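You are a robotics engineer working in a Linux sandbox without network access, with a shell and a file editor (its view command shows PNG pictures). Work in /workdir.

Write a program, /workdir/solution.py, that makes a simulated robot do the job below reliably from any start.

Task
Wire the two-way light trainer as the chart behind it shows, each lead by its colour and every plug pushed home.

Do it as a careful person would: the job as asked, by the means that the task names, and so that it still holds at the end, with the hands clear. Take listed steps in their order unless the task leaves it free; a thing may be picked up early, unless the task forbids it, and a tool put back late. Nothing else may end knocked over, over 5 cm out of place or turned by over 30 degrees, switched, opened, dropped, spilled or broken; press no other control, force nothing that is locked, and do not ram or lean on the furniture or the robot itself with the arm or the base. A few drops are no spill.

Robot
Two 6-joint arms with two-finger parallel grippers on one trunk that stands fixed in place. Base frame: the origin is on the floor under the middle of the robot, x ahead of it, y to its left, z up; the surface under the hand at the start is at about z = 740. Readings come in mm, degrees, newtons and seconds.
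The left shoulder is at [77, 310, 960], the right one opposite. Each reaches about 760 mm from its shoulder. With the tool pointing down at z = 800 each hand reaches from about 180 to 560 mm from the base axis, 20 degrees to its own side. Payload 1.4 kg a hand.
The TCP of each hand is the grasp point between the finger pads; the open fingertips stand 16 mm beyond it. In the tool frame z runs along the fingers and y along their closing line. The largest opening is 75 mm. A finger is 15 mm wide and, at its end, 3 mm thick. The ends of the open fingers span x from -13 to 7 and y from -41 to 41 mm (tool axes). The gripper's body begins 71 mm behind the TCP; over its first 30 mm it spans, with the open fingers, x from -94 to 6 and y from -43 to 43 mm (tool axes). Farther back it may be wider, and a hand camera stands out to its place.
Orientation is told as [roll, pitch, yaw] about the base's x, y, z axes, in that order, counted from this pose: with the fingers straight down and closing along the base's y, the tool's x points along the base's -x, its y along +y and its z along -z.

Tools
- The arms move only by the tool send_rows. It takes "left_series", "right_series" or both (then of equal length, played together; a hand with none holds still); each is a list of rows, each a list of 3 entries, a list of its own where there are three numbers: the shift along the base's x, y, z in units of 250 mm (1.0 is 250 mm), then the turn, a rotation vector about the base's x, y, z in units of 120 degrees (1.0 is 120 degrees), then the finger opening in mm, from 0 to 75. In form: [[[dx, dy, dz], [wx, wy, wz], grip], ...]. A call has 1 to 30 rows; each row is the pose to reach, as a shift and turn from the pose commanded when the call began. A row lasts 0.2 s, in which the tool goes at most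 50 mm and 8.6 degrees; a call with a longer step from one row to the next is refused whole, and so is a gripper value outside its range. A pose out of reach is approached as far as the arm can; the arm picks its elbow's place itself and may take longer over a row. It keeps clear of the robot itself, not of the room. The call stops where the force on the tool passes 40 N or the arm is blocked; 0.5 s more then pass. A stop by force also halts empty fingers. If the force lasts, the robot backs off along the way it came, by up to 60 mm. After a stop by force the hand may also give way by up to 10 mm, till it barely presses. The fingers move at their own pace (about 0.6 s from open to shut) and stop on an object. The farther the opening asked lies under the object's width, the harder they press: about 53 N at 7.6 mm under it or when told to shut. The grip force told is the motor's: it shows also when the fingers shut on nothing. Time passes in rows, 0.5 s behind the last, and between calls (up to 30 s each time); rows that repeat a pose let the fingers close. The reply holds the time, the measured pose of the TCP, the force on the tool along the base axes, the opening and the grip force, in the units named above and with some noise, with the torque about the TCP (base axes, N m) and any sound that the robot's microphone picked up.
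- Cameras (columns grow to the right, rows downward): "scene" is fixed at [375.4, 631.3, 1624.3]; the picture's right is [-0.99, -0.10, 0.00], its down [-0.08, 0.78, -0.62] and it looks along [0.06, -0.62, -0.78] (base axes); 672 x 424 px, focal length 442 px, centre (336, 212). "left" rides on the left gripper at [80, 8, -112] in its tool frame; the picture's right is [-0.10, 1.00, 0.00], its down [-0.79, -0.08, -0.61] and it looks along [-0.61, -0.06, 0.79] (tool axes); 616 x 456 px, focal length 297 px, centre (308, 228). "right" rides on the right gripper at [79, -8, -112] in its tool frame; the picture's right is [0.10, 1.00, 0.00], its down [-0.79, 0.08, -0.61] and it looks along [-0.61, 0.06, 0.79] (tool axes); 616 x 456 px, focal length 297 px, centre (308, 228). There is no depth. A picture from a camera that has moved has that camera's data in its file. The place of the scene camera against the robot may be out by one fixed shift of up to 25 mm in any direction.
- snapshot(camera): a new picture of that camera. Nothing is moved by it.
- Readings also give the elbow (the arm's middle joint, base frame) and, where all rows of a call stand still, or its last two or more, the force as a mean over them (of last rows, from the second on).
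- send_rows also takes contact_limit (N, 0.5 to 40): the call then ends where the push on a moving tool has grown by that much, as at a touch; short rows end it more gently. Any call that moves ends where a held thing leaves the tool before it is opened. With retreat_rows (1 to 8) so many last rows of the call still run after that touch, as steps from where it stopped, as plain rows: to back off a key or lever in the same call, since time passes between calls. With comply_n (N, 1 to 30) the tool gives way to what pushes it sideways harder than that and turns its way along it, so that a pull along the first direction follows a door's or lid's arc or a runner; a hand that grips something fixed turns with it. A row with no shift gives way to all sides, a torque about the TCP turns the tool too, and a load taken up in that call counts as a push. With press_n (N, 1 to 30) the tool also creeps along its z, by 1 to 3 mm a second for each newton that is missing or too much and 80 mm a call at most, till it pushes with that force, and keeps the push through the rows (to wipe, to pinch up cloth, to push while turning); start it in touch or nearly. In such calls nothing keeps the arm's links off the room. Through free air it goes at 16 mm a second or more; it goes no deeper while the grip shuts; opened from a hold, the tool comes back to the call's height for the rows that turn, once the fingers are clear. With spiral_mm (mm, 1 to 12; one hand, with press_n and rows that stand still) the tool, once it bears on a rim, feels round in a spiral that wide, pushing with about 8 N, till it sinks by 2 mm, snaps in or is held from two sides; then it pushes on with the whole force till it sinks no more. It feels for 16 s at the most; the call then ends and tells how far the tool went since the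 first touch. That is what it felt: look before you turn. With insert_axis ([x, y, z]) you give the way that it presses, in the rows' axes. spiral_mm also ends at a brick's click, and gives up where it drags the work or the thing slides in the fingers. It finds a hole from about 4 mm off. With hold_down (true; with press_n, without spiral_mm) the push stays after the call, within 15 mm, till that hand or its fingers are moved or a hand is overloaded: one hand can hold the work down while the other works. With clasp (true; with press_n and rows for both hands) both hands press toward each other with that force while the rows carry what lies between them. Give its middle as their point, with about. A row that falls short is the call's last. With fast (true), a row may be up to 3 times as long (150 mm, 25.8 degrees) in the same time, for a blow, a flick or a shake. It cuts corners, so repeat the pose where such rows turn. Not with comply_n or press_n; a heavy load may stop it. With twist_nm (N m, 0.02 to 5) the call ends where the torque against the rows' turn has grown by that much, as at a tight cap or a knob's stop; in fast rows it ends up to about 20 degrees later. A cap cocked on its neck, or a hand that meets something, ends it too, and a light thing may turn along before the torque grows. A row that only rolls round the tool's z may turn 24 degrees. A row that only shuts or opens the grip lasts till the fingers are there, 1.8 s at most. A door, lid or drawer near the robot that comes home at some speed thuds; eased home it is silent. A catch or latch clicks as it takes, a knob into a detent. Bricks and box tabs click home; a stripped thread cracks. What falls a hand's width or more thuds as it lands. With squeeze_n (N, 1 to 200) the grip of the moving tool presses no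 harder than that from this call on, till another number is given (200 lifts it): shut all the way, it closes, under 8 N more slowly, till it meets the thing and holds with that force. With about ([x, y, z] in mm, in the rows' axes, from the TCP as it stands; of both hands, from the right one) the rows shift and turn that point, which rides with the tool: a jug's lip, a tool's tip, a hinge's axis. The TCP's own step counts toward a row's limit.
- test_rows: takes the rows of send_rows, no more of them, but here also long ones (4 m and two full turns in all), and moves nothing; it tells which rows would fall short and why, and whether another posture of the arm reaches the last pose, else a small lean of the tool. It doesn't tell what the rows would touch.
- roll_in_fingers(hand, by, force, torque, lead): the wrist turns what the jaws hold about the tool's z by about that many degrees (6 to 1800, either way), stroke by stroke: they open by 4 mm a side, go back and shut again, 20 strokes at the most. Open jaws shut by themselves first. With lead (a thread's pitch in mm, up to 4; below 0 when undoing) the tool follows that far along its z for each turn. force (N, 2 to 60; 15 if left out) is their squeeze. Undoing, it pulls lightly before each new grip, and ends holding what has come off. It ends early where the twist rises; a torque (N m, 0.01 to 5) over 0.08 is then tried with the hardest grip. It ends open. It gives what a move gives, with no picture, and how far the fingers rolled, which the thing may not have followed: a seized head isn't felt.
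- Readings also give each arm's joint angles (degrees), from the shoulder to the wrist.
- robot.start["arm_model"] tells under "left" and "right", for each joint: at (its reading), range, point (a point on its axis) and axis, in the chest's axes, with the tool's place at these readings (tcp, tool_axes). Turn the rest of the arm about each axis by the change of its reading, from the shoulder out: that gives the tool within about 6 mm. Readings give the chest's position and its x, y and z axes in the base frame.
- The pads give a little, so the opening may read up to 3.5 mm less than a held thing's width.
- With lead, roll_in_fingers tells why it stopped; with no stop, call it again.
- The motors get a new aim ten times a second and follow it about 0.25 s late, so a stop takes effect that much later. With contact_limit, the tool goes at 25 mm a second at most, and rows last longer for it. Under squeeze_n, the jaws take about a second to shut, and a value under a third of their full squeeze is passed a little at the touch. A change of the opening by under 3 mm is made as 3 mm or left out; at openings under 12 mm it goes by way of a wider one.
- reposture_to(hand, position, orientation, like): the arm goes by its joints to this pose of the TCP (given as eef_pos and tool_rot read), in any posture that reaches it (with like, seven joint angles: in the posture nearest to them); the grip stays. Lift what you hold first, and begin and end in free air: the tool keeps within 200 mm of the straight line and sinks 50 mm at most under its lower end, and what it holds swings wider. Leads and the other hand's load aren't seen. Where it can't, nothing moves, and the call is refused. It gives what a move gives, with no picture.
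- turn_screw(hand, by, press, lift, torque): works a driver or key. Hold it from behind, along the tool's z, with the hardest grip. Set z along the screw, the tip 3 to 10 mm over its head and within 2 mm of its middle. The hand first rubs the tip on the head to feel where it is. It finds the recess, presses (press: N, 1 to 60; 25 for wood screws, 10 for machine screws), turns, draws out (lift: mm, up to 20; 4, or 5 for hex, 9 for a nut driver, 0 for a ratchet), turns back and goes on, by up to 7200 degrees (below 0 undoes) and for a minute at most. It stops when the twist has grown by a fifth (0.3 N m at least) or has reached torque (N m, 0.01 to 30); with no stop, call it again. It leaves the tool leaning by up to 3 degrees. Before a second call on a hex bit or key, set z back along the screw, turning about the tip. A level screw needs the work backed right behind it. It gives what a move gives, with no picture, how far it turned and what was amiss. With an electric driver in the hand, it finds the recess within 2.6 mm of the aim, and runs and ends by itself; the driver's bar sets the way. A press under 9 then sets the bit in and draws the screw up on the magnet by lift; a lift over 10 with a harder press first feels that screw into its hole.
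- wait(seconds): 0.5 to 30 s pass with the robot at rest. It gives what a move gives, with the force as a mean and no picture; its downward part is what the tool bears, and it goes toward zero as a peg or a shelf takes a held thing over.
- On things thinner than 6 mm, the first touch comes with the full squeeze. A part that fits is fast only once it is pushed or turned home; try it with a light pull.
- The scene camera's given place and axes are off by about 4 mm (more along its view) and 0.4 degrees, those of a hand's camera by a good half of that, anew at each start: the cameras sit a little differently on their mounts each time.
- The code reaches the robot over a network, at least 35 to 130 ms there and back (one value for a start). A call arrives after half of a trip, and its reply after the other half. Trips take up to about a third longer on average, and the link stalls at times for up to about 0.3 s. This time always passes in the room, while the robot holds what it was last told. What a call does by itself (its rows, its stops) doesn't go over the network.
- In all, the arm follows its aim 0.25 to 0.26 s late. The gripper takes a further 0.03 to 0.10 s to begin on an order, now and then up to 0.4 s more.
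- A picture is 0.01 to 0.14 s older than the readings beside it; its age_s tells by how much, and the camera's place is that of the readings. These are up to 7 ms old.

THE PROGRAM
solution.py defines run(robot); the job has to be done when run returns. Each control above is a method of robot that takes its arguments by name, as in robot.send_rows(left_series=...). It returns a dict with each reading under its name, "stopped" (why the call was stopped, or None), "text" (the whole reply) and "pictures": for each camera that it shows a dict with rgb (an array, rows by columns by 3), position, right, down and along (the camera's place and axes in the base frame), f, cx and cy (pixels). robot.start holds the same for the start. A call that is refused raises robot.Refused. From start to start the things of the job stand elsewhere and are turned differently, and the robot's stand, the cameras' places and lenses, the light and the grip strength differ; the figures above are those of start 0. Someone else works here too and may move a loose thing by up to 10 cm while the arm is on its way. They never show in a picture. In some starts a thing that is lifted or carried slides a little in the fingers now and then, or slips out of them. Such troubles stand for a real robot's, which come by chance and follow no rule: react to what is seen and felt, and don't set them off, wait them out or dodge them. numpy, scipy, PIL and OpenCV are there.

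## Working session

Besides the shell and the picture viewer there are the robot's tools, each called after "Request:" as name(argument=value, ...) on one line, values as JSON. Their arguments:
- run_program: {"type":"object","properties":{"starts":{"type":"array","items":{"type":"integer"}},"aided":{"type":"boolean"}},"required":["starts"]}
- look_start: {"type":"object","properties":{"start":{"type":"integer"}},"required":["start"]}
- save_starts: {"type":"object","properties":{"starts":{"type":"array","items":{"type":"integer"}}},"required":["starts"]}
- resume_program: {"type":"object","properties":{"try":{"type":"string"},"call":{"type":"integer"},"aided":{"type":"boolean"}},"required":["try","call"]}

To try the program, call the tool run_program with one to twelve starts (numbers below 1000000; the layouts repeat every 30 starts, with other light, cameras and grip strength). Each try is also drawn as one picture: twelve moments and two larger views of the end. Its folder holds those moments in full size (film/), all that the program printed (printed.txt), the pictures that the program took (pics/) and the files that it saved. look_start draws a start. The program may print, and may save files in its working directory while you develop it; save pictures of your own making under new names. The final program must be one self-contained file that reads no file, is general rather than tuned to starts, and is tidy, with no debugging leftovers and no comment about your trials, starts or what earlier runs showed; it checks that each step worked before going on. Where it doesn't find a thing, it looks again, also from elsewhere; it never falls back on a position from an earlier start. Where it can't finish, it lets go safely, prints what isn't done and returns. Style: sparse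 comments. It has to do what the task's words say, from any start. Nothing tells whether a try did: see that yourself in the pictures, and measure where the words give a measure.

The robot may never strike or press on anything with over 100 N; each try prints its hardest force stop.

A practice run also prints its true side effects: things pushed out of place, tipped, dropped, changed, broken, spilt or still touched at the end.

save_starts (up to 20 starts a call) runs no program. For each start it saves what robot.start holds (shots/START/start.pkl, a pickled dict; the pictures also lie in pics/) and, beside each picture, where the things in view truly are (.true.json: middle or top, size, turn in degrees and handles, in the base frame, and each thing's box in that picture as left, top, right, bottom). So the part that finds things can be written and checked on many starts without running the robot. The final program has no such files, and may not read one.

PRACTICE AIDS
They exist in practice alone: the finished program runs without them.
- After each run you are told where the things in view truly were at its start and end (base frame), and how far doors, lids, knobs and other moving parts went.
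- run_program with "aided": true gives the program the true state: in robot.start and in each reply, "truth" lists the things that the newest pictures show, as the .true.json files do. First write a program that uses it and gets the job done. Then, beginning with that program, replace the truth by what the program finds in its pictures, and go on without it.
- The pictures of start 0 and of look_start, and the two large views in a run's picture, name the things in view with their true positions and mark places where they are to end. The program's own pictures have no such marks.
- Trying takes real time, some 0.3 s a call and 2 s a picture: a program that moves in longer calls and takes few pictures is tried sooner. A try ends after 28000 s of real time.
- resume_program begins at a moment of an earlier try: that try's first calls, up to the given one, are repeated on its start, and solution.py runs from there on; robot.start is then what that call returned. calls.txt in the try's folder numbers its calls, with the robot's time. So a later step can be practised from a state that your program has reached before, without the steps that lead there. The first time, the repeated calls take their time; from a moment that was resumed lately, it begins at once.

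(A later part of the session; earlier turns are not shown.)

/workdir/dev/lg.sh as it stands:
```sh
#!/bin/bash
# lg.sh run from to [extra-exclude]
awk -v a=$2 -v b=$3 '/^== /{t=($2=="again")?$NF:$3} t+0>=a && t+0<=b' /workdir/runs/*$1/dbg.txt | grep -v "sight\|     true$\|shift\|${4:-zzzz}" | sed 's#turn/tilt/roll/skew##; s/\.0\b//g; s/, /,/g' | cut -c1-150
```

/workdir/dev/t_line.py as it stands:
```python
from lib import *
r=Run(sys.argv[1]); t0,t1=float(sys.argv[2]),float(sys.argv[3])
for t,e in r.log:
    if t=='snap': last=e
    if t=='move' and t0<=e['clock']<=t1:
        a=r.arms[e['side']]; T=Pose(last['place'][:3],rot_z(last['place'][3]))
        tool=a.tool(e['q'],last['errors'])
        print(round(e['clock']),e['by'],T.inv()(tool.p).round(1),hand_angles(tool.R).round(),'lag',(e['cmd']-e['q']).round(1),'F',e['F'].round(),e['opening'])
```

```bash
cd /workdir/dev && sed -n 276,372p p7_job.py
```

```text
        self.forget(colour, plan.target)
        return grasp_poses(plan.turn, plan.tilt, 0, along, SHUT)

    def tug(self, colour, tug):
        """Draws a plug into the open by its cord."""
        arm = tug.arm
        arm.grip, arm.load = PINCH + tug.skew ** 2 / 250, 0.45
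        self.grasp(tug, lambda scan, near: scan.cord(colour, near), 1)
        if arm.opening > 6.5:
            raise Setback('there is more than the cord between the fingers')
        self.known[colour].insert(0, Plug(0.7, tug.spot, 0))
        slackened = tug.goal.moved(10 * direction(heading(tug.target.p - tug.goal.p)))
        self.tow(arm, *[arm.solve(pose) for pose in (arm.tool().moved([0, 0, 25]), tug.goal.moved([0, 0, 25]), slackened)])
        self.let_go(arm)

    def lift(self, arm, hold, colour, anchor):
        """Raises a gripped plug a little and checks how it sits in the fingers."""
        tool = arm.tool()
        self.tow(arm, arm.near(tool.p + [0, 0, 45] + 10 * self.slack(tool, anchor), *hand_angles(tool.R)))
        view = self.look(arm)
        view.entry['hold'] = (hold.p, hold.R); view.entry['colour'] = colour  #DBG
        dbg('  lifted', view.n, arm.opening, 'stray', [int(100 * cover(view, c, hold)) for c in strangers(colour)])  #DBG
        if arm.opening > 12.8:
            raise Setback('the grip is not clean')
        if backwards(hold):
            return hold
        # The cord of a finished lead may ride along between the fingers.
        if any(cover(view, other, hold) > 0.07 for other in strangers(colour) if not self.wired(other)):
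            raise Setback('another cord is between the fingers')
        return fit_hold(view, colour, hold)

    def slack(self, tool, anchor):
        """The way in which a lead with one plug in its socket slackens."""
        if anchor is None:
            return np.zeros(3)
        return direction(heading(self.trainer(cord_root(anchor)) - tool.p))

    def staging(self, goal):
        """The pose in the lane from which a held plug is lowered to a goal."""
        x, y, _ = self.local(goal)
        return Pose(np.r_[self.trainer([min(x, LANE + 20), y, 0])[:2], CARRY], goal.R)

    def carry(self, arm, goal, anchor):
        """Brings the held plug round the trainer's corner and along its front, to above a pose."""
        tool, last = arm.tool(), self.staging(goal)
        here = self.trainer.inv()(tool.p + 20 * self.slack(tool, anchor))[:2]
        stops = [self.trainer([x, y, 0]) for x, y in [here, *round_the_corner(*here)]]
        if norm((last.p - stops[-1])[:2]) > 150:
            stops.append(0.4 * stops[-1] + 0.6 * last.p)
        yaw, tilt, _ = hand_angles(tool.R)
        self.tow(arm, *[arm.near(np.r_[stop[:2], CARRY], yaw, tilt) for stop in stops], arm.over(last, CARRY))

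    def between(self, arm, a, b):
        """Joint goals along the straight way from one pose to another."""
        first, turn = hand_angles(a.R), wrap(hand_angles(b.R) - hand_angles(a.R))
        return [arm.near(a.p + (b.p - a.p) * s, *(first + turn * s)) for s in (1 / 3, 2 / 3, 1)]

    def draw_out(self, arm):
        """Draws a held plug along the lane, so that a cord that lies across its own is left behind, not lifted."""
        tool = arm.tool()
        x, y, z = self.local(tool)
        if x < -15 and abs(y) > 200:
            stops = self.trainer([(np.clip(x, -120, -65), y - np.sign(y) * way, z) for way in (50, 170)])
            self.tow(arm, *[arm.near(stop, *hand_angles(tool.R)) for stop in stops])
            self.film(arm)  #DBG

    def fly(self, arm, hold, goal, colour, socket):
        """Carries a short lead through the air, and lays its dangling plug in the open on the way down to a goal."""
        cost, spot, rest = self.planner.landing(arm, hold, colour, self.local(goal)[1], socket)
        dbg('  landing', cost, self.local(rest)[:2], wrap(spot.yaw - self.trainer.yaw))  #DBG
        if cost > 500:
            return self.carry(arm, goal, None)
        here, pin, onward = self.local(arm.tool()), spot([PIN, 0, 0]), -spot.R[:, 0]
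        x, y, _ = next((plug([PIN, 0, 0]) for plug in self.plugs(colour, 0.3) if norm(plug.p - here) < 130), here)
        if any(short == colour for short, _ in self.crossings):
            self.draw_out(arm)
        ups = self.between(arm, arm.tool(), aloft(arm, hold, self.trainer([max(x, LANE + 15), y, 0])))
        for q in ups if FILM else ():  #DBG
            self.tow(arm, q); self.film(arm); ups = []  #DBG
        self.tow(arm, *ups)
        across = [aloft(arm, hold, point) for point in
                  [self.trainer([*stop, 0]) for stop in round_the_corner(x, y)[-1:]] + [pin - 25 * onward]]
        down = [aloft(arm, hold, pin + ahead * onward, TABLE + HANG - ahead) for ahead in (-25, 25, 80)]
        for poses in (across, down):
            self.move(arm, *evenly([arm.cmd] + [arm.over(pose, pose.p[2]) for pose in poses]))
            self.check_held(arm)
        self.film(arm)  #DBG
        self.known[colour] = [Plug(0.7, rest, 0)]
        self.tow(arm, *self.between(arm, down[-1], self.staging(goal)))

    def film(self, arm):  #DBG
        if FILM:  #DBG
            truth = self.robot.snapshot(camera='scene').get('truth') or []  #DBG
            dbg('   film', self.local(arm.tool()), *[(t['name'][:3], self.trainer.inv()(np.array(t['centre'], float)).round().astype(int).tolist(), round(wrap(t['yaw'] + 90 - self.trainer.yaw))) for t in truth if t['name'] == self.colour + ' plug'])  #DBG

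    def bring(self, arm, hold, goal, colour, socket, anchor):
        if anchor is None and colour in SHORT:
```

```bash
cd /workdir/dev && cat p5_move.py p2_arm.py
```

```text
# A dying swing, which lets the joints settle in the middle of their friction.
DITHER = np.outer((-0.7, 0.6, -0.5, 0.4, -0.3, 0.15, 0.0), STICTION * [1, 1.35, -1, 1, 1, 1])
STRAIN = np.array([2.5, 3.2, 3.2, 5.5, 5.5, 6.0])


def glide(arm, start, goal, step=44.0, straight=True):
    """Tool poses from one joint vector to another, turning as the joints would."""
    a, b, count = arm.fk(start), arm.fk(goal), 1
    while True:
        poses = []
        for s in np.linspace(0, 1, count + 1):
            pose, line = arm.fk(start + (goal - start) * s), a.p + (b.p - a.p) * s
            poses.append(Pose(line if straight else np.r_[pose.p[:2], line[2]], pose.R))
        worst = max(max(norm(u.p - v.p) / step, norm(rotvec(u.R @ v.R.T)) / 7.8) for u, v in zip(poses, poses[1:]))
        if worst <= 1:
            return poses[1:]
        count = max(count + 1, int(count * worst))


def route(arm, goals, **manner):
    return [pose for start, goal in zip(goals, goals[1:]) for pose in glide(arm, start, goal, **manner)]


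def evenly(goals):
    """Joint goals along the same way, smoothed so that a dangling plug does not start to swing."""
    way = np.r_[0, np.cumsum(norm(np.diff(goals, axis=0)) + 1e-6)]
    steps = np.linspace(0, way[-1], int(np.clip(way[-1] / 2.5, 8, 25)))
    path = np.array([np.interp(steps, way, angles) for angles in np.transpose(goals)]).T
    return uniform_filter1d(np.pad(path, ((3, 3), (0, 0)), 'edge'), 6, axis=0, mode='nearest')[1:]


class Rig:
    """Moves the arms and takes pictures."""

    def __init__(self, robot):
        self.robot = robot
        self.arms = [Arm(robot.start, side) for side in SIDES]
        self.snapped = False
        self.reply = robot.start  #DBG

    def play(self, arm, path):
        """Plays a list of tool poses; returns why it stopped, or None."""
        while path:
            turns = [rotvec(pose.R @ arm.aim.R.T) for pose in path[:30]]
            turns = list(itertools.takewhile(lambda turn: norm(turn) < 150, turns))
            rows = [[((pose.p - arm.aim.p) / 250).tolist(), (turn / 120).tolist(), float(arm.grip)]
                    for pose, turn in zip(path, turns)]
            reply = self.robot.send_rows(**{arm.side + '_series': rows})
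            self.reply = reply  #DBG
            arm.read(reply)
            self.snapped |= 'snap' in str(reply.get('heard'))
            short = 'out of reach' in reply['text'] and norm(arm.force) < 6
            if 'out of reach' in reply['text']: dbg('  !! short', [l for l in reply['text'].splitlines() if 'out of reach' in l][0][55:160], [f.name for f in traceback.extract_stack()[-5:-1]])  #DBG
            arm.aim = arm.fk(arm.q) if reply['stopped'] or short else path[len(rows) - 1]
            arm.cmd, path = arm.joints_of(arm.aim, arm.q), path[len(rows):]
            LOG.append(('move', dict(side=arm.side, q=arm.q, cmd=arm.cmd, text=reply['text'] if reply['stopped'] or reply.get('heard') else '', clock=reply['clock'], F=arm.force, opening=arm.opening, n=len(rows), by=[f.name for f in traceback.extract_stack()[-4:-1]])))  #DBG
            if reply['stopped'] or reply.get('heard'): dbg('  !!', reply['clock'], str(reply['stopped'])[:90], reply.get('heard'))  #DBG
            if reply['stopped']:
                return reply['stopped']
            if reply['clock'] > LIMIT: raise TimeoutError  #DBG
        return None

    def drive(self, arm, goals, then=(), **manner):
        """Goes through joint goals, which may lie beyond what the hand touches, and then through offsets."""
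        return self.play(arm, route(arm, [arm.cmd, *goals], **manner) + route(arm, [goals[-1], *(goals[-1] + d for d in then)]))

    def held_back(self, arm, force):
        stretch = np.interp(arm.q[2], (30, 70), (1, 0))
        return (norm(arm.force) > force + 3.5 * stretch and (np.abs(arm.cmd - arm.q) > STRAIN * (1 + 1.6 * stretch)).any()
                or norm(arm.aim.p - arm.fk(arm.q).p) > 32 + 25 * stretch)

    def go(self, arm, goals, **manner):
        """A move that is meant to touch nothing; returns how far the joints then lag."""
        stopped = self.drive(arm, goals, **manner)
        if stopped:
            raise Setback(stopped)
        if np.abs(arm.cmd - arm.q).max() > 3: dbg('  !! lag', arm.cmd - arm.q, 'q', arm.q, 'F', arm.force)  #DBG
        if self.held_back(arm, 6):
            self.drive(arm, [arm.q])
            raise Setback('the hand is held back')
        return arm.cmd - arm.q

    def move(self, arm, *goals, **manner):
        if goals:
            self.go(arm, goals, **manner)
            arm.allow_for_lag()

    def creep(self, arm, near, goal, within):
        """Comes up to near with each joint already turning towards goal; returns their lag, which then stays the same."""
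        way, line = np.sign(goal - near), arm.fk(goal).p - arm.fk(near).p
        run, lead = way * np.maximum(0.6 * np.abs(goal - near) + STICTION, 2.8 * STICTION), 0.7 * way * STICTION
        for i in range(6):
            lag = self.go(arm, [near + lead - share * run for share in (1, 1, 0.75, 0.5, 0.25, 0)], step=20)
            off = norm(np.cross(arm.fk(arm.q).p - arm.fk(near).p, line)) / norm(line)
            if i and off < within + 1.2 * max(0, i - 2):
                dbg('    crept', i + 1, arm.fk(arm.q).p - arm.fk(near).p)  #DBG
                return lag
            lead = (lead + lag) / 2 if i else lag
        raise Setback('the hand does not come into line')

    def tow(self, arm, *goals):
        """Moves what is held in short stages, and backs off if a lead holds it back."""
        path = route(arm, [arm.cmd, *goals], step=27)
        while path:
            stage = 57 if norm(arm.force) < 4.5 else 30
            back, count = arm.cmd, 1 + sum(norm(pose.p - arm.aim.p) < stage for pose in path[1:5])
            stopped, path = self.play(arm, path[:count]), path[count:]
            self.check_held(arm)
            if stopped or self.held_back(arm, 4) or norm(arm.force) > np.interp(arm.q[2], (30, 70), (13, 9)):
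                dbg('  !! caught', arm.cmd - arm.q, 'F', arm.force)  #DBG
                self.drive(arm, [back])
                raise Setback('a lead is caught')

    def holding(self, arm):
        return arm.grip < 2 and arm.opening > arm.load

    def check_held(self, arm):
        if not self.holding(arm):
            raise Setback('the fingers are empty')

    def set_grip(self, arm, opening):
        arm.grip = opening
        self.play(arm, [arm.aim])

    def look(self, arm):
        reply = self.robot.snapshot(camera=arm.side)
        view = View(arm, reply['pictures'][arm.side])
        view.truth = reply.get('truth')  #DBG
        self.n = getattr(self, 'n', 0) + 1; view.n = self.n  #DBG
        view.entry = dict(n=self.n, side=arm.side, picture={**reply['pictures'][arm.side], 'rgb': None}, truth=view.truth, opening=arm.opening, errors=arm.errors.copy(), shift=arm.mount_shift.copy(), q=view.q, place=self.calibration.place.copy(), seated=dict(self.seated), clock=self.reply['clock'], by=[f.name for f in traceback.extract_stack() if f.name not in ('scan', 'look')][-1])  #DBG
        LOG.append(('snap', view.entry))  #DBG
        return view
FINGER = np.array([[8, 0, 16], [8, 3, 16], [-4, 0, 16], [-4, 3, 16], [8, 7, -8], [-20, 0, -8],
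                   [-20, 7, -8], [8, 27, -52], [8, 26, -66], [8, 0, -66], [-52, 0, -52],
                   [-52, 27, -52], [-94, 27, -66], [-94, 0, -66]], float)
FINGER_APEX = np.array([8.5, 1.2, 12.5])
JOINTS = [0, 1, 3, 4, 5, 6]
STICTION = np.array([0.45, 0.9, 0.9, 0.65, 0.55, 0.55])
STIFFNESS = np.array([80.0, 80.0, 80.0, 12.0, 11.0, 11.0])
# The corner of the robot's stand, with room for the hand's camera.
STAND = np.array([192.0, 446.0, 872.0])
DETOURS = corners((0, 12, -12, 30, -30, 60, -60, 90, -90), (0, -12, -25, 10),
                  (0, 10, -10, 22, -22, 40, -40, 65, -65, 100, -100, 150, -150, -220))


def fingertips(opening):
    return corners((8, -4), (-opening / 2 - 3, opening / 2 + 3), (16,))


def gripper_solids(opening):
    solids = [part * [1, s, 1] + [0, s * opening / 2, 0]
              for s in (1, -1) for part in (FINGER[:7], FINGER[4:])]
    return solids + [corners((8, -94), (-46, 46), (-64, -100))]


class Setback(Exception):
    """A step did not work and has to be begun again."""


class Lost(Setback):
    """A thing was not found."""


class Arm:
    """Kinematics of one arm, with the errors between its readings and its true pose."""

    def __init__(self, start, side):
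        model, chest = start['arm_model'][side], np.array(start['chest position'], float)
        self.side, self.sign = side, 1 if side == 'left' else -1
        self.q0 = np.array(model['at'], float)[JOINTS]
        # The elbow is kept bent and the wrist off the trunk.
        low, high = np.array(model['range'], float)[JOINTS].T
        self.low = np.maximum(low + 2, [-110, -25, 24, -90, 30, -180])
        self.high = np.minimum(high - 2, [110, 110, 160, 90, 150, 180])
        self.points = np.array(model['point'], float)[JOINTS] + chest
        axes = np.array(model['axis'], float)[JOINTS]
        self.axes = axes / np.linalg.norm(axes, axis=1)[:, None]
        self.tool0 = Pose(np.array(model['tcp']) + chest, rot(rotvec(np.array(model['tool_axes']).T)))
        self.base = self.points[0]
        self.measure_links()
        self.q = self.q0.copy()
        self.read(start)
        self.cmd, self.aim = self.q.copy(), self.fk(self.q)
        self.grip, self.load = 75.0, 0.0
        self.lens = stated_camera(start['pictures'][side])
        self.stated_mount = self.fk(self.q).inv() @ self.lens.pose
        self.mount_shift = np.zeros(3)
        # Six joint offsets, sag of shoulder and elbow with reach, turn of the camera on its mount.
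        self.errors = np.zeros(11)

    def measure_links(self):
        tool, _, points = self.chain(np.array([0.0, 0, 90, 90, 90, 0]))
        wrist = np.r_[points[5, :2], points[4, 2]]
        self.wrist, self.drop = tool.inv()(wrist), points[3, 2] - wrist[2]
        self.shoulder = (points[1] - self.base)[[2, 0]]
        self.links = np.diff(points[1:4, [2, 0]], axis=0)

    def read(self, reply):
        roll, pitch, yaw = reply[self.side + '_tool_rot']
        R = rot_z(yaw) @ about(1, pitch) @ about(0, roll) @ DOWN
        self.q = self.joints_of(Pose(reply[self.side + '_eef_pos'], R),
                                np.array(reply[self.side + '_joint angles'], float)[JOINTS])
        self.opening = reply[self.side + '_opening']
        self.force = np.array(reply[self.side + '_ft_force'], float)

    def allow_for_lag(self):
        """What the joints lag by, beyond their friction, is added to all further commands."""
        self.cmd = self.q + np.clip(self.cmd - self.q, -1.5 * STICTION, 1.5 * STICTION)
        self.aim = self.fk(self.cmd)

    def joints_of(self, pose, near):
        q = self.ik(pose, near)
        return near if q is None else q

    def chain(self, q):
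        R, t, axes, points = np.eye(3), np.zeros(3), [], []
        for axis, point, angle in zip(self.axes, self.points, q - self.q0):
            axes.append(R @ axis)
            points.append(R @ point + t)
            R = R @ rot(axis * angle)
            t = points[-1] - R @ point
        return Pose(t, R) @ self.tool0, np.array(axes), np.array(points)

    def fk(self, q):
        return self.chain(q)[0]

    def ik(self, pose, q):
        q = np.array(q, float)
        for _ in range(25):
            tool, axes, points = self.chain(q)
            J = np.vstack([np.radians(np.cross(axes, tool.p - points)).T, axes.T])
            error = np.r_[pose.p - tool.p, rotvec(pose.R @ tool.R.T)]
            if np.abs(error).max() < 0.005:
                return q
            step = np.linalg.solve(J.T @ J + 1e-4 * np.eye(6), J.T @ error)
            q += step * min(1.0, 25.0 / np.abs(step).max())
        return None

    def joint_error(self, q, errors=None):
        e = self.errors if errors is None else errors
        return e[:6] + np.array([0, e[6], e[7], 0, 0, 0]) * (q[..., 1:2] - 30.0) / 30.0

    def tool(self, q=None, errors=None):
        q = self.q if q is None else q
        return self.fk(q + self.joint_error(q, errors))

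    def mount(self, errors=None):
        e = self.errors if errors is None else errors
        # Turned about the fingertips, whose place in the picture is known.
        turn, pivot = rot(e[8:]), FINGER_APEX * [1, 0, 1]
        return Pose(pivot - turn @ pivot, turn) @ self.stated_mount.moved(self.mount_shift)

    def posture(self, pose):
        """Joint readings, in closed form, that put the true tool at each pose."""
        wrist = pose.p + pose.R @ self.wrist - self.base
        azimuth = heading(wrist)
        M = rot_z(-azimuth) @ pose.R @ DOWN
        pitch = np.arctan2(M[..., 0, 2], M[..., 2, 2])
        span = np.stack([wrist[..., 2] + self.drop * np.cos(pitch),
                         norm(wrist[..., :2]) + self.drop * np.sin(pitch)], -1) - self.shoulder
        (a, b), (upper, fore) = norm(self.links), heading(self.links)
        bend = np.arccos(np.clip((norm(span) ** 2 - a * a - b * b) / (2 * a * b), -1, 1))
        q1 = heading(span) - np.degrees(np.arctan2(b * np.sin(bend), a + b * np.cos(bend))) - upper
        q2 = 90 + np.degrees(bend) - (fore - upper)
        q = np.stack([-self.sign * azimuth, q1, q2, 180 + np.degrees(pitch) - q1 - q2,
                      90 - self.sign * np.degrees(np.arcsin(np.clip(M[..., 1, 2], -1, 1))),
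                      self.sign * np.degrees(np.arctan2(M[..., 1, 0], M[..., 1, 1]))], -1)
        return q - self.joint_error(q)

    def leeway(self, pose, reserve=0.0):
        """Degrees left to the nearest joint limit, less a reserve, or half the mm left to the robot's own body."""
        q, points = self.posture(pose), pose([self.stated_mount.p, (0, 34, -40), (0, -34, -40)])
        stand = (np.abs(points) - STAND).max(-1).min(-1)
        shoulder = norm((points[..., 0, :] - self.base)[..., :2]) - 105
        return np.minimum(np.minimum(q - self.low, self.high - q).min(-1) - reserve, np.minimum(stand, shoulder) / 2)

    def solve(self, pose):
        q = self.posture(pose)
        if (q < self.low - [1, 1, 10, 1, 1, 1]).any() or (q > self.high + 1).any():
            raise Setback('a pose is out of reach')
        q = self.joints_of(pose, q + self.joint_error(q))
        return q - self.joint_error(q)

    def near(self, p, yaw, tilt=25.0, roll=0.0):
        """Joints for the reachable pose that is most like the one given."""
        turn, lean, pull = DETOURS.T
        outward = rot_z(heading(p - self.base))[:, 0]
        poses = Pose(p + pull[:, None] * outward, hand_rotation(yaw + turn, tilt + lean, roll))
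        cost = np.abs(DETOURS) @ [0.7, 1, 1] + 100 * np.maximum(0, 3 - self.leeway(poses))
        return np.clip(self.posture(poses[cost.argmin()]), self.low, self.high)

    def over(self, tool, height):
        return self.near(np.r_[tool.p[:2], height], *hand_angles(tool.R))

    def give(self, q, force, point, torque=np.zeros(3)):
        """How far the soft joints must be aimed beyond q to exert a force at a point of the tool."""
        tool, axes, points = self.chain(q + self.joint_error(q))
        return np.degrees((axes * (np.cross(tool(point) - points, force) / 1000 + torque)).sum(1) / STIFFNESS)


class View:
    """One picture of a hand camera."""

    def __init__(self, arm, picture):
        self.arm, self.rgb, self.opening = arm, np.asarray(picture['rgb']), arm.opening
        self.q = arm.joints_of(stated_camera(picture).pose @ arm.stated_mount.inv(), arm.q)
        self.in_hand = arm.lens.at(arm.mount())
        self.free = 1 - self.in_hand.silhouette(gripper_solids(self.opening), self.rgb.shape, 4)
        self.measured = None

    @property
    def camera(self):
        return self.arm.lens.at(self.measured or self.arm.tool(self.q) @ self.arm.mount())


def fingertip_shift(arm, views):
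    """How far the camera sits from its stated place, by the tips of the open fingers."""
    bright = np.max([v.rgb.max(-1) for v in views], 0).astype(np.float32)
    tips = np.array([FINGER_APEX * [1, s, 1] + [0, s * views[0].opening / 2, 0] for s in (-1, 1)])
    found = []
    for u, v in arm.lens.at(arm.stated_mount).project(tips):
        patch = cv2.resize(cv2.getRectSubPix(bright, (41, 51), (u, v + 5)), None, fx=4, fy=4,
                           interpolation=cv2.INTER_CUBIC)
        dark = patch < (np.percentile(patch, 4) + np.percentile(patch[:120], 60)) / 2
        _, labels, stats, _ = cv2.connectedComponentsWithStats(dark.astype(np.uint8))
        rows, cols = np.nonzero(labels == 1 + stats[1:, 4].argmax())
        band = cols[(rows > rows.min() + 8) & (rows < rows.min() + 24)]
        if not 3 < len(band) / 60 < 11:
            return None
        found.append([u - 20.4 + band.mean() / 4, v - 20.4 + rows.min() / 4])
    fit = least_squares(lambda d: (arm.lens.at(arm.stated_mount.moved(d)).project(tips) - found).ravel(),
                        np.zeros(3))
    return fit.x + [0, 0.4 * arm.sign, 0] if np.abs(fit.fun).max() < 1.0 and norm(fit.x) < 12 else None
```

```bash
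cd /workdir/dev && cat p6_plan.py
```

```text
OPEN, SHUT, PINCH = 26.0, 11.2, 18.0
STANDOFF = 14.0
FLEX = 0.4
RELAY = 25.0
LANE = -115.0
# A short lead hangs this far below the hand that holds one of its plugs.
HANG = 368.0
ALOFT = TABLE + HANG + 70
CAMERA_SOLID = corners((60, 100), (-30, 30), (-92, -135))
MOTOR_SOLID = corners((5, -90), (-55, 55), (-100, -200))
# Room that is better left alone: the chart behind the trainer and the bench to its sides.
SOFT_SOLIDS = [corners((200, 450), (-330, 330), (-40, 300)), corners((-190, 450), (540, 900), (-40, 30)),
               corners((-190, 450), (-900, -560), (-40, 30))]

Plan = collections.namedtuple('Plan', 'cost risk arm target tool turn tilt roll skew direct', defaults=[None] * 8)
Tug = collections.namedtuple('Tug', 'cost arm target tool skew goal spot roll', defaults=[None] * 6 + [0])


def hand_points(opening):
    return np.unique([a + (b - a) * s for solid in gripper_solids(opening) + [CAMERA_SOLID, MOTOR_SOLID]
                      for a, b in itertools.combinations(solid, 2) if norm(a - b) > 10
                      for s in (0, 0.25, 0.5, 0.75, 1)], axis=0)


def clearance(tools, points, solids):
    points = tools(points).astype(np.float32)
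    low, high, least = points.min(1), points.max(1), np.full(len(points), 99.0)
    for solid in solids:
        a, b = np.float32(solid.min(0)), np.float32(solid.max(0))
        close = ((low < b + 15) & (high > a - 15)).all(1)
        gap = np.maximum(a - points[close], points[close] - b)
        least[close] = np.minimum(least[close], (norm(np.maximum(gap, 0)) + np.minimum(gap.max(-1), 0)).min(-1))
    return least


def grasp_poses(turn, tilt, roll, along, opening):
    """Tool poses in the frame of a lying plug, with the fingertips on the table."""
    R = hand_rotation(0, tilt, roll)
    z = -HALF - (R @ fingertips(opening).T)[..., 2, :].min(-1)
    hand = Pose(np.stack([-(R @ [2, 0, 16])[..., 0], -z * R[..., 2, 1] / R[..., 1, 1], z], -1), R)
    return Pose(np.multiply.outer(along, [1, 0, 0]), rot_z(turn)) @ hand


def at_socket(socket, depth, R=np.eye(3), offset=(0, 0)):
    """A plug's pose in the trainer frame, with the tip of its pin at that depth."""
    return Pose([depth, SOCKET_Y[socket] + offset[0], offset[1]], R) @ Pose([-PIN, 0, 0])


def cord_root(socket):
    return np.array([-50.0, SOCKET_Y[socket], 0])


def spots_at(points, yaw):
    """Poses of lying plugs in the trainer frame."""
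    return lying(points[..., 0], points[..., 1], yaw, -SOCKET_HEIGHT)


def backwards(hold):
    return abs(hand_angles(hold.R)[0]) > 90


def aloft(arm, hold, points, height=ALOFT):
    """Tool poses, high up, from which a held lead hangs over these points."""
    way = (points - arm.base) * [1, 1, 0]
    yaw = heading(way)
    return Pose(points * [1, 1, 0] + (-70 if backwards(hold) else 22) * direction(yaw) + [0, 0, height],
                hand_rotation(yaw, np.interp(norm(way), (280, 600), (47, 77))))


class Planner:
    """Chooses arms, grasps and places to lay a plug down. Costs are on one scale; 30 is a doubtful step."""

    def __init__(self, calibration, seated):
        self.calibration, self.seated = calibration, seated
        self.arms, self.table, self.failures = calibration.arms, TableMap(), []
        self.turn, self.skew, self.roll, self.tilt, self.along = np.array(list(itertools.product(
            (0, 180), (0, 10, -10, 20, -20, 30, -30), (0, 8, -8, 16, -16), (25, 16, 34, 6, 42), (-3, -7))), float).T
        self.grasps = grasp_poses(self.turn + self.skew, self.tilt, self.roll, self.along * (1 - np.abs(self.skew) / 30), OPEN)
        self.holds = grasp_poses(0, self.tilt[:10], 0, self.along[:10], SHUT)
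        self.style = (0.2 * np.abs(self.tilt - 32) + 0.2 * np.abs(self.roll) + self.roll ** 2 / 50 + self.turn / 40
                      + 2 * np.maximum(0, self.tilt + np.abs(self.roll) / 2 - 41)
                      + 0.1 * np.abs(self.skew) + self.skew ** 2 / 100 - 0.3 * (self.along + 3))
        self.open_hand, self.shut_hand = hand_points(OPEN), hand_points(SHUT)

    @property
    def trainer(self):
        return self.calibration.trainer

    def solids(self):
        return TRAINER_SOLIDS + [corners((-44, 0), SOCKET_Y[s] + np.array([-7, 7]), (-7, 7)) for s in self.seated]

    def table_cost(self, arm, tools):
        """The cost of putting the open hand at each of these poses; infinite where it cannot go."""
        leeway = np.minimum(arm.leeway(tools), arm.leeway(tools.moved([0, 0, 25])))
        cost, reached = np.full(len(leeway), np.inf), leeway > 1
        if reached.any():
            local = self.trainer.inv() @ tools[reached]
            cords = [corners((-80, -44), SOCKET_Y[s] + np.array([-15, 15]), (-30, 4)) for s in self.seated]
            hard = clearance(local, self.open_hand, self.solids())
            soft = clearance(local, self.open_hand, SOFT_SOLIDS + cords)
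            cost[reached] = np.where(hard < 3, np.inf, 5 * ramp(leeway[reached], 10, 0) + 12 * ramp(hard, 14, 3)
                                     + 15 * ramp(soft, 5, -30))
        return cost

    def socket_cost(self, arm, holds, socket, start=-STANDOFF - 6, margin=0):
        """For each way of holding a plug, the cost of pushing it home and the best roll about its pin."""
        rolls, costs = np.array([0, 12, -12, 24, -24, 35, -35]), []
        for roll in rolls:
            home, before = [at_socket(socket, depth, about(0, roll)) @ holds for depth in (HOME, start)]
            leeway = np.minimum(arm.leeway(self.trainer @ home, 10), arm.leeway(self.trainer @ before, 3))
            room = clearance(home, self.shut_hand, TRAINER_SOLIDS)
            costs.append(np.where((leeway < margin) | (room < margin / 2), np.inf, 10 * np.maximum(0, -leeway)
                                  + abs(roll) / 6 + roll ** 2 / 144 + 8 * ramp(leeway, 15, 0) + 12 * ramp(room, 7, 0)))
        return np.min(costs, 0), rolls[np.argmin(costs, 0)]

    def past_failures(self, point, skew=0, roll=0):
        return sum(8 + 12 * ramp(np.abs(skew - failed.skew) + np.abs(roll - failed.roll), 25, 0)
                   for failed in self.failures if norm(failed.target.p - point) < 15)

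    def pick(self, plug, socket):
        """The best way to pick a plug up: straight for its socket, or else to lay it down better."""
        tools, best = plug @ self.grasps, Plan(np.inf, np.inf)
        style = self.style + self.past_failures(plug.p, self.skew, self.roll)
        for arm in self.arms:
            onward = np.minimum(np.resize(self.socket_cost(arm, self.holds, socket)[0], len(style)) + self.turn, RELAY)
            cost = style + onward + 1e4 * (arm.leeway(tools) < 1)
            for batch in np.array_split(np.argsort(cost), 20):
                if cost[batch[0]] > min(best.cost, 1e3):
                    break
                total = cost[batch] + self.table_cost(arm, tools[batch])
                if total.min() < best.cost:
                    i = batch[total.argmin()]
                    best = Plan(total.min(), total.min() - onward[i], arm, plug, tools[i], self.turn[i], self.tilt[i],
                                self.roll[i], self.skew[i], onward[i] < RELAY)
        return best

    def clutter(self, spots, colour, doubt):
        footprint = spots(corners(np.linspace(-20 - doubt, 26 + doubt, 18), np.linspace(-18 - doubt, 18 + doubt, 16), (0,)))
        return 1 - np.minimum(self.table.at('wood', footprint) + self.table.at(colour, footprint), 1).mean(1)

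    def best_spots(self, spots, cost, colour, socket, doubt=0.0):
        """Which of these places suit a plug that is to be taken on to a socket; returns them with their costs."""
        cost, tools = cost + 80 * self.clutter(spots, colour, doubt), self.trainer @ spots @ self.grasps[0]
        takers = [(arm, min(self.socket_cost(arm, self.holds[:1], socket)[0][0], RELAY)) for arm in self.arms]
        best = np.argsort(cost + np.min([extra + 45 * (arm.leeway(tools) < 1) for arm, extra in takers], 0))[:200]
        return best, cost[best] + np.min([extra + np.minimum(self.table_cost(arm, tools[best]), 45)
                                          for arm, extra in takers], 0)

    def resting_place(self, arm, hold, colour, socket, anchor, nearby):
        """Where to lay a held plug so that some arm can take it from there to its socket."""
        grid = corners(np.arange(-140, -50, 12), np.arange(-378, 379, 18), np.arange(-120, 121, 20))
        spots = spots_at(grid, grid[:, 2])
        cord, tools = spots([[-55, 0, 0]])[:, 0], self.trainer @ spots @ hold
        cost = (0.02 * np.abs(grid[:, 2]) + 0.01 * np.abs(grid[:, 1] - SOCKET_Y[socket]) + 10 * ramp(cord[:, 0], -165, -200)
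                + 1e3 * (arm.leeway(tools) < 1))
        if anchor is not None:
            cost += np.maximum(0, norm(cord - cord_root(anchor)) + 130 - CORD_LENGTH[colour]) / 2
        if nearby:
            cost += 0.15 * np.abs(norm((tools.p - arm.tool().p)[:, :2]) - 45)
        best, cost = self.best_spots(spots, cost, colour, socket)
        cost += self.table_cost(arm, tools[best])
        if cost.min() > 500:
            raise Setback('there is no place to lay the plug down')
        dbg('  rest', cost.min(), grid[best[cost.argmin()]])  #DBG
        return self.trainer @ spots[best[cost.argmin()]]

    def landing(self, arm, hold, colour, y, socket):
        """Where to let the dangling twin down while the held plug is brought to y: the cost, the aim and where it ends."""
        grid = corners(np.arange(-130, -53, 8), np.r_[-230:-89:10, 90:231:10], (0,))
        spots = spots_at(grid + [0, y, 0], heading(grid - [LANE, 0, 0]))
        # It hangs back towards the robot, and is dragged along where the cord runs out.
        drag = np.outer(np.clip(grid[:, 1], -140, 140) - grid[:, 1], [0, 0.6, 0])
        rests = spots.moved(drag + [-20, 0, 0])
        cost = (20 * (grid[:, 1] * (SOCKET_Y[socket] - y) < 0) + 0.03 * (230 - np.abs(grid[:, 1]))
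                + 10 * ramp(grid[:, 0], -105, -135) + 40 * self.clutter(rests.moved(drag), colour, 8)
                + 1e3 * (arm.leeway(aloft(arm, hold, (self.trainer @ spots @ Pose([PIN, 0, 0])).p)) < 2))
        best, cost = self.best_spots(rests, cost, colour, socket, 10)
        i = best[cost.argmin()]
        return cost.min(), self.trainer @ spots[i], self.trainer @ rests[i]

    def traces(self, colour, anchor, plug):
        """Guesses at a free plug's cord: points from the plug's end on, the length of cord up to each, and a cost."""
        if plug is not None:
            path = self.table.trace(colour, plug([-TAIL, 0, 0]), plug.yaw + 180, 270)
            yield path, 5.0 * np.arange(len(path)), 0
        if anchor is not None:
            path = self.table.trace(colour, cord_root(anchor), 180, CORD_LENGTH[colour])
            yield path[::-1], CORD_LENGTH[colour] - 10 - 5.0 * np.arange(len(path))[::-1], 0
        for lump in self.table.lumps(colour)[:4]:
            if plug is None or norm(lump - plug.p) > 25:
                path = self.table.trace(colour, lump, np.arange(0, 360, 20), 200)
                yield path, 5.0 * np.arange(len(path)) - TAIL, 25

    def pinches(self, colour, anchor, path, lengths, doubt):
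        """The clearest points of a traced cord, each with the best way to pinch it."""
        cords, lengths = spots_at(path[2:-2], heading(path[:-4] - path[4:]))[::3], lengths[2:-2:3]
        core, flanks = [cords(corners(np.arange(-12, 13, 2), ys, (0,))) for ys in ((0,), (-13, -10, -7, 7, 10, 13))]
        raised = (anchor is not None) & (CORD_LENGTH[colour] - lengths < 105)
        costs = (30 * (1 - self.table.at(colour, core).mean(1)) + 90 * (1 - self.table.at('wood', flanks).mean(1))
                 + lengths / 20 + 1e3 * (raised | (lengths < 20)) + [self.past_failures(p) for p in self.trainer(cords.p)])
        turn, skew, tilt = corners((0, 180), (0, 22, -22, 44, -44, 58, -58), (7, 14, 22, 32, 42)).T
        grasps = grasp_poses(turn + skew, tilt, 0, 0 * turn, PINCH)
        for i in np.argsort(costs)[:12]:
            tools = self.trainer @ cords[i] @ grasps
            for arm in self.arms:
                cost = costs[i] + self.table_cost(arm, tools) + skew ** 2 / 100 + 0.45 * (tilt - 6)
                if cost.min() < 100:
                    best = cost.argmin()
                    yield Tug(cost[best] + doubt, arm, self.trainer @ cords[i], tools[best], skew[best]), lengths[i]

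    def drag(self, pinch, length, end, colour, socket, anchor):
        """Adds to a pinch the goal that leaves the trailing plug, now at end, in the best place."""
        start = self.trainer.inv()(pinch.target.p)
        turn, far, _ = corners(np.arange(0, 360, 12), np.arange(30, 331, 20), (0,)).T
        shifts = far[:, None] * direction(turn)
        goals = start + shifts
        pull = (goals - end) * [1, 1, 0]
        moved = norm(pull) - length - TAIL
        line = end + np.linspace(0.1, 1, 16)[:, None, None] * pull
        barred = (((line[..., 0] > -4) & (line[..., 0] < 106) & (np.abs(line[..., 1]) < 275)).any(0) | (moved < 35)
                  | (goals[:, 0] < TABLE_EDGE + 30) | (goals[:, 0] > 160) | (np.abs(goals[:, 1]) > 490))
        if anchor is not None:
            barred |= norm(goals - cord_root(anchor)) > CORD_LENGTH[colour] - length - 30
        tools = Pose(pinch.tool.p + shifts @ self.trainer.R.T + [0, 0, 10], np.tile(pinch.tool.R, (len(far), 1, 1)))
        cost = (0.12 * np.abs(wrap(heading(pull) - heading(start - end))) + far / 50
                + 1e3 * (barred | (pinch.arm.leeway(tools) < 1)))
        spots = spots_at(end + moved[:, None] * direction(heading(pull)), heading(-pull))
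        best, cost = self.best_spots(spots, cost, colour, socket, 6)
        halfway = tools[best].moved((pinch.tool.p - tools[best].p) / 2 + [0, 0, 20])
        cost += (self.table_cost(pinch.arm, tools[best]) + self.table_cost(pinch.arm, halfway)) / 3
        i = best[cost.argmin()]
        return pinch._replace(cost=pinch.cost + cost.min(), goal=tools[i], spot=self.trainer @ spots[i])

    def tug(self, colour, socket, anchor, plug):
        """The best way to draw a plug into the open by its cord."""
        best, plug = Tug(500), plug and self.trainer.inv() @ plug
        for path, lengths, doubt in self.traces(colour, anchor, plug):
            if len(path) > 6:
                end = np.r_[path[0], 0] + (lengths[0] + TAIL) * direction(heading(path[0] - path[4]))
                end = plug.p if plug and not doubt else end
                for pinch, length in sorted(self.pinches(colour, anchor, path, lengths, doubt), key=lambda p: p[0].cost):
                    if pinch.cost < best.cost:
                        best = min(best, self.drag(pinch, length, end, colour, socket, anchor), key=lambda t: t.cost)
        return best


class Approach:
    """A held plug in front of its socket."""

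    def __init__(self, arm, frame, hold, socket, roll):
        self.arm, self.frame, self.hold, self.socket, self.roll = arm, frame, hold, socket, roll

    @property
    def pin(self):
        return self.hold.inv()([PIN, 0, 0])

    def above(self, height):
        return height * about(0, self.roll)[1:, 2]

    def tool(self, depth, offset=(0, 0)):
        return self.frame @ at_socket(self.socket, depth, about(0, self.roll), offset) @ self.hold

    def aim(self, depth, force=0.0, offset=(0, 0), torque=(0, 0)):
        """Joint goal that pushes with a force; it bears down a little, as the tip rises under load."""
        q = self.arm.solve(self.tool(depth, offset))
        return q + self.arm.give(q, self.frame.R @ [force, 0, -0.15 * force], self.pin, self.frame.R @ [0, *torque])

    def push(self, force, torque=(0, 0)):
        return self.aim(HOME + FLEX * force, force, torque=torque)

    def tip(self):
        return (self.frame.inv() @ self.arm.tool())(self.pin) - [0, SOCKET_Y[self.socket], 0]

    def most_force(self):
        """The hardest push that the wrist bears in this posture."""
        return min(30, 26 / np.abs(self.aim(HOME, 1) - self.aim(HOME)).max())
```

```bash
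cd /workdir/dev && python3 t_line.py 030_start47 195 222 | cut -c1-220; ./lg.sh 030_start47 150 300 "scan\|sight" | cut -c1-220 | head -50
```

```text
196 ['grasp', 'set_down', 'drive'] [-40.1 319.2 -20. ] [-90.  25.   8.] lag [-0.3  0.8  1.6 -1.4 -0.1 -0.4] F [1. 1. 7.] 28.1
197 ['pick', 'grasp', 'set_grip'] [-40.3 318.6 -21.1] [-90.  25.   8.] lag [-0.4  0.9  1.1 -1.1 -0.3 -0.3] F [-0.  3.  6.] 11.3
198 ['plug_in', 'lift', 'tow'] [-42.3 314.8 -16.9] [-90.  25.   7.] lag [-0.3 -0.3  0.  -0.2 -0.1 -0.2] F [-5. -1.  0.] 11.3
199 ['plug_in', 'lift', 'tow'] [-42.8 314.4  -7.6] [-90.  25.   7.] lag [-0.1 -1.2 -0.4  0.4 -0.  -0.3] F [ 0. -1. -1.] 11.3
200 ['plug_in', 'lift', 'tow'] [-43.5 314.6  10.4] [-90.  25.   7.] lag [-0.1 -1.  -0.9  0.4  0.  -0.2] F [-2. -1. -1.] 11.3
201 ['fly', 'draw_out', 'tow'] [-58.3 281.8   5. ] [-90.  25.   7.] lag [-0.1 -1.5  0.6 -0.2  0.1 -0.3] F [ 4.  2. -1.] 11.0
202 ['fly', 'draw_out', 'tow'] [-67.9 241.6   2.1] [-90.  26.   6.] lag [-0.4 -1.6  1.1 -0.6  0.1 -0.5] F [ 3.  2. -1.] 11.0
203 ['fly', 'draw_out', 'tow'] [-67.7 195.9   2.6] [-90.  25.   7.] lag [-0.6 -1.5  0.7  0.1 -0.  -0.8] F [ 2.  2. -2.] 11.0
204 ['fly', 'draw_out', 'tow'] [-65.4 174.7   7.1] [-89.  22.  11.] lag [-1.5 -1.3  1.2  4.5  2.4 -0.8] F [ 6.  5. -2.] 11.0
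205 ['bring', 'fly', 'tow'] [-69.4 160.4  16.3] [-84.  25.   7.] lag [-0.5 -1.8 -0.7  1.1  2.  -0.9] F [ 0.  1. -2.] 11.0
206 ['bring', 'fly', 'tow'] [-55.2 179.5  57. ] [-73.  30.   6.] lag [ 0.  -1.7 -0.8 -0.3  0.7 -0.8] F [-1. -1. -1.] 11.0
207 ['bring', 'fly', 'tow'] [-51.  198.8  90.8] [-62.  34.   4.] lag [ 0.1 -1.6 -2.2 -1.7  1.5 -0.7] F [-3. -0. -4.] 11.0
208 ['fly', 'tow', 'drive'] [-51.4 185.9  66.3] [-72.  32.   8.] lag [-0.4 -1.1 -0.   0.1 -0.4 -0. ] F [ 0.  1. -1.] 11.0
210 ['plug_in', 'lay_down', 'tow'] [-59.8 148.6  62.1] [-68.  28.   2.] lag [-0.5 -1.2  0.2  0.2 -0.8 -0.6] F [2. 2. 0.] 11.0
210 ['plug_in', 'lay_down', 'tow'] [-64.5 130.2  59.6] [-65.  25.  -1.] lag [-0.4 -1.4  0.3  0.2 -0.3 -0.6] F [ 1.  1. -0.] 11.0
212 ['plug_in', 'lay_down', 'tow'] [-62.1 131.8  15.7] [-65.  25.   1.] lag [-0.2  0.2  0.4 -0.1 -0.3 -0.4] F [-1.  0.  2.] 11.0
213 ['creep', 'go', 'drive'] [-65.7 128.6  -4. ] [-65.  25.  -0.] lag [ 0.2  0.2  0.4 -0.2  0.5  0.1] F [-0.  0.  1.] 11.0
215 ['creep', 'go', 'drive'] [-63.2 129.3  -0.7] [-65.  25.  -0.] lag [ 0.2 -0.1  0.8 -0.4  0.7  0.2] F [-1. -0.  1.] 11.0
217 ['lay_down', 'set_down', 'drive'] [-66.9 120.2 -22.9] [-65.  26.  -2.] lag [-0.1  1.4  0.6 -3.4 -1.  -0.3] F [-3.  0.  7.] 11.0
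218 ['lay_down', 'let_go', 'set_grip'] [-66.6 120.1 -23.3] [-65.  26.  -2.] lag [-0.2  1.4  0.5 -3.2 -1.2 -0.3] F [-3.  1. 10.] 24.6
220 ['move', 'go', 'drive'] [-69.6 116.3  36.4] [-65.  26.  -3.] lag [-0.1 -1.3 -0.7  0.5 -0.1 -0. ] F [-1.  1. -1.] 24.9
221 ['attempt', 'recover', 'drive'] [-71.  114.9 103.2] [-65.  25.  -4.] lag [ 0.1 -1.  -1.3  1.2  0.1  0.1] F [-0. -0. -0.] 24.9
== again 10 right -20.3 30 12 9 25.8 169.8
    crept 2 [0.6,-0.3,0.2]
  !! short an: row 1 (row 1: the arm would meet the robot's body; short by 3 mm and 0 degrees) ['attempt','press_again','go','drive']
  SETBACK the plug was not gripped
== grey 180 [1,10]
 plan grey 5 right 9.6 9.6 0 [-37.2,315.5] -55  0 25 8 10 True
    crept 2 [0.7,0.7,3]
  touch [-1.3,1.6,0.8] gap 0.6 F [1,1.3,6.6]
  grip 11.3
  lifted 29 11.3 stray [0,0,0]
   hold [0.5,0.3,-0.1] 70
  landing 8 [-78,-93] -64.6
  !! caught [0.1,-1.6,-2.2,-1.7,1.5,-0.7] F [-2.7,-0.4,-3.7]
  setback with plug: a lead is caught
  rest 3.4 [-56,126,-20]
    crept 2 [0.7,0.1,-0.3]
  SETBACK a lead is caught
== again 10 right -17.5 38 35 9 30 221.2
    crept 2 [-0.8,0.2,0.2]
  !! short an: row 4 (row 4: the arm would meet the robot's body; short by 6 mm and 0 degrees) ['attempt','press_again','go','drive']
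   push 17 [13.7,-1.5,4.8] F [-26.5,-7.3,16.3] 0.3 False
   push 22 [14.9,-1.2,4.8] F [-29,-6.8,15.7] 0.5 False
   push 27 [16.1,-0.9,5.4] F [-31.9,-6.7,14.6] 0.5 False
   eased [11,-2.4,3] F [-6.1,-4.7,8.3]
== grey 248.6 [1,10]
 plan grey 5 right 5.6 3.3 0 [-15.2,308.5] 34.1  0 34 -8 0 True
    crept 2 [1.3,-1.1,1.6]
  touch [-1.4,0.2,-0.5] gap -0.5 F [-3.6,-0.8,4.6]
  grip 11.3
  lifted 36 11.3 stray [0,0,0]
   hold [-1.9,-0.5,0] 72
  landing 8.9 [-78,-63] -57.7
  !! caught [0,-2.9,-1.9,-1.7,-1.1,-0.8] F [-1.6,-1,-3.8]
  setback with plug: a lead is caught
  rest 3.3 [-80,162,60]
    crept 2 [-0.5,-0.3,-0.4]
  SETBACK a lead is caught
== grey 291.6 [1,10]
 plan grey 5 right 3.7 1.4 5.900000095367432 [-60.5,154.1] 36.3  0 34 0 0 True
    crept 2 [0,0.3,0.2]
  touch [0.4,0.2,-0.8] gap -0.8 F [-4.6,0.3,9]
  !! 311.3 stopped in row 1 (right hand): the force on the tool passed its limit at 40 N (the reading None
  grip 15.1
  lifted 41 15.1 stray [0,0,0]
  setback with plug: the grip is not clean
  rest 1.2 [-80,108,0]
    crept 2 [1.7,-0.2,0.5]
  SETBACK the grip is not clean
```

```bash
cd /workdir/dev && grep -l test_rows *.py old/* -r | head; ./lg.sh 030_start47 60 182 "scan\|sight" | cut -c1-200 | head -70; cat t_17b.py; grep -h "short " ../runs/02[7-9]*/dbg.txt ../runs/03*/dbg.txt | sed 's/row [0-9]*//g; s/by [0-9]* mm.*degrees//' | cut -c1-170 | sort | uniq -c | sort -rn | head -20
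```

```text
== blue 87.1 [1]
 plan blue 10 right 32 7 0 [-31.3,-69.9] -21.9  0 42 0 0 False
    crept 2 [-0.3,-0.4,-0.6]
    relieved [-1,2.1,7.8] 0.2
  touch [-0.1,-0,0] gap -0.2 F [-1,2.1,7.8]
  grip 11
  lifted 18 11 stray [0,0]
   hold [0.1,0.1,0.2] 103
  rest 26.6 [-56,-144,-60]
    crept 2 [0.5,0.3,-1.1]
    relieved [0,2.5,8.5] 0.2
== blue 119.9 [1]
 plan blue 10 right 22.3 8.6 0 [-57.4,-140.9] -58.9  0 16 8 0 True
    crept 2 [-0.6,-0.2,-0.8]
    relieved [-0.7,-0.2,9] 0.6
  touch [0.4,-0,0.9] gap 0.4 F [-0.7,-0.2,9]
  grip 11.3
  lifted 21 11.3 stray [0,0]
   hold [-1,-0.1,0.3] 114
   hold [0,0.2,-0.5] 115
  seen [-15.3,-2.4,-1.6] [([-33.4,0.3,-2.4],0,91)]
    crept 2 [-0.2,-0.5,-0.3]
   met (0,0.8) [5.7,-0.3,-0.1] F [-2.8,-0.1,-1.5]
   tried [14.7,0.7,0.5] F [-8.7,-0.3,0.8]
   push 17 [16.4,1.7,0.8] F [-19.5,1.3,2.7] 0.3 False
   push 22 [17.6,2.1,1.3] F [-23.7,0.6,3.5] 0.5 False
   push 22.4 [17.9,2,1.2] F [-24.4,1.2,6.1] 0.5 False
   eased [11,-1.4,-0.5] F [-0.7,-0.4,0.6]
== again 10 right -20.3 30 12 9 25.8 169.8
    crept 2 [0.6,-0.3,0.2]
  !! short an: row 1 (row 1: the arm would meet the robot's body; short by 3 mm and 0 degrees) ['attempt','press_again','go','drive']
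  SETBACK the plug was not gripped
== grey 180 [1,10]
 plan grey 5 right 9.6 9.6 0 [-37.2,315.5] -55  0 25 8 10 True
    crept 2 [0.7,0.7,3]
  touch [-1.3,1.6,0.8] gap 0.6 F [1,1.3,6.6]
  grip 11.3
  lifted 29 11.3 stray [0,0,0]
   hold [0.5,0.3,-0.1] 70
  landing 8 [-78,-93] -64.6
  !! caught [0.1,-1.6,-2.2,-1.7,1.5,-0.7] F [-2.7,-0.4,-3.7]
  setback with plug: a lead is caught
  rest 3.4 [-56,126,-20]
    crept 2 [0.7,0.1,-0.3]
  SETBACK a lead is caught
from lib import *
r=Run('029_start17'); n=max(r.snaps); v=r.view(n); arm=v.arm; T=v.trainer
hand=hand_points(SHUT)
for s in (8,9,10):
    print('socket',s)
    for tilt in (10,16,22,30,38,46):
        row=[]
        for roll in (-48,-36,-24,-12,0,12,24,36,48):
            hold=grasp_poses(0,np.array([tilt]),0,np.array([-8.]),SHUT)
            home,before,first=[at_socket(s,d,about(0,roll))@hold for d in (HOME,6,-20)]
            lee=min(arm.leeway(T@home,5)[0],arm.leeway(T@before,3)[0]); room=clearance(home,hand,TRAINER_SOLIDS)[0]
            way=Approach(arm,T,hold[0],s,roll)
            try: f=way.most_force()
            except Setback: f=0
            row.append(f'{lee:4.0f}/{arm.leeway(T@first,3)[0]:3.0f}/{min(room,15):2.0f}/{f:2.0f}')
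        print(tilt,' '.join(row))
      2   !! short an:  (: the arm would meet the robot's body; short by 4.0 mm and 0.0 degrees) ['pick', 'grasp', 'set_down', 'drive']
      2   !! short an:  (: the arm would meet the robot's body; short by 4.0 mm and 0.0 degrees) ['attempt', 'press_again', 'go', 'drive']
      2   !! short an:  (: the arm can't take that pose from this posture; short by 0.0 mm and 3.0 degrees) ['plug_in', 'lay_down', 'let_go', 'set_grip']
      1   !! short an:  (: the arm would meet the robot's body; short by 9.0 mm and 2.0 degrees) ['pick', 'grasp', 'set_down', 'drive']
      1   !! short an:  (: the arm would meet the robot's body; short by 9.0 mm and 1.0 degrees) ['set_down', 'creep', 'go', 'drive']
      1   !! short an:  (: the arm would meet the robot's body; short by 8.0 mm and 1.0 degrees) ['set_down', 'creep', 'go', 'drive']
      1   !! short an:  (: the arm would meet the robot's body; short by 8.0 mm and 0.0 degrees) ['attempt', 'press_again', 'go', 'drive']
      1   !! short an:  (: the arm would meet the robot's body; short by 7.0 mm and 0.0 degrees) ['pick', 'grasp', 'set_down', 'drive']
      1   !! short an:  (: the arm would meet the robot's body; short by 7.0 mm and 0.0 degrees) ['attempt', 'press_again', 'go', 'drive']
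      1   !! short an:  (: the arm would meet the robot's body; short by 6.0 mm and 1.0 degrees) ['set_down', 'creep', 'go', 'drive']
      1   !! short an:  (: the arm would meet the robot's body; short by 6.0 mm and 0.0 degrees) ['pick', 'grasp', 'set_down', 'drive']
      1   !! short an:  (: the arm would meet the robot's body; short by 6.0 mm and 0.0 degrees) ['attempt', 'press_again', 'go', 'drive']
      1   !! short an:  (: the arm would meet the robot's body; short by 5.0 mm and 1.0 degrees) ['pick', 'grasp', 'set_down', 'drive']
      1   !! short an:  (: the arm would meet the robot's body; short by 5.0 mm and 0.0 degrees) ['pick', 'grasp', 'set_down', 'drive']
      1   !! short an:  (: the arm would meet the robot's body; short by 5.0 mm and 0.0 degrees) ['attempt', 'press_again', 'go', 'drive']
      1   !! short an:  (: the arm would meet the robot's body; short by 4.0 mm and 0.0 degrees) ['press_again', 'creep', 'go', 'drive']
      1   !! short an:  (: the arm would meet the robot's body; short by 3.0 mm and 0.0 degrees) ['attempt', 'press_again', 'go', 'drive']
      1   !! short an:  (: the arm would meet the robot's body; short by 11.0 mm and 1.0 degrees) ['pick', 'grasp', 'set_down', 'drive']
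```

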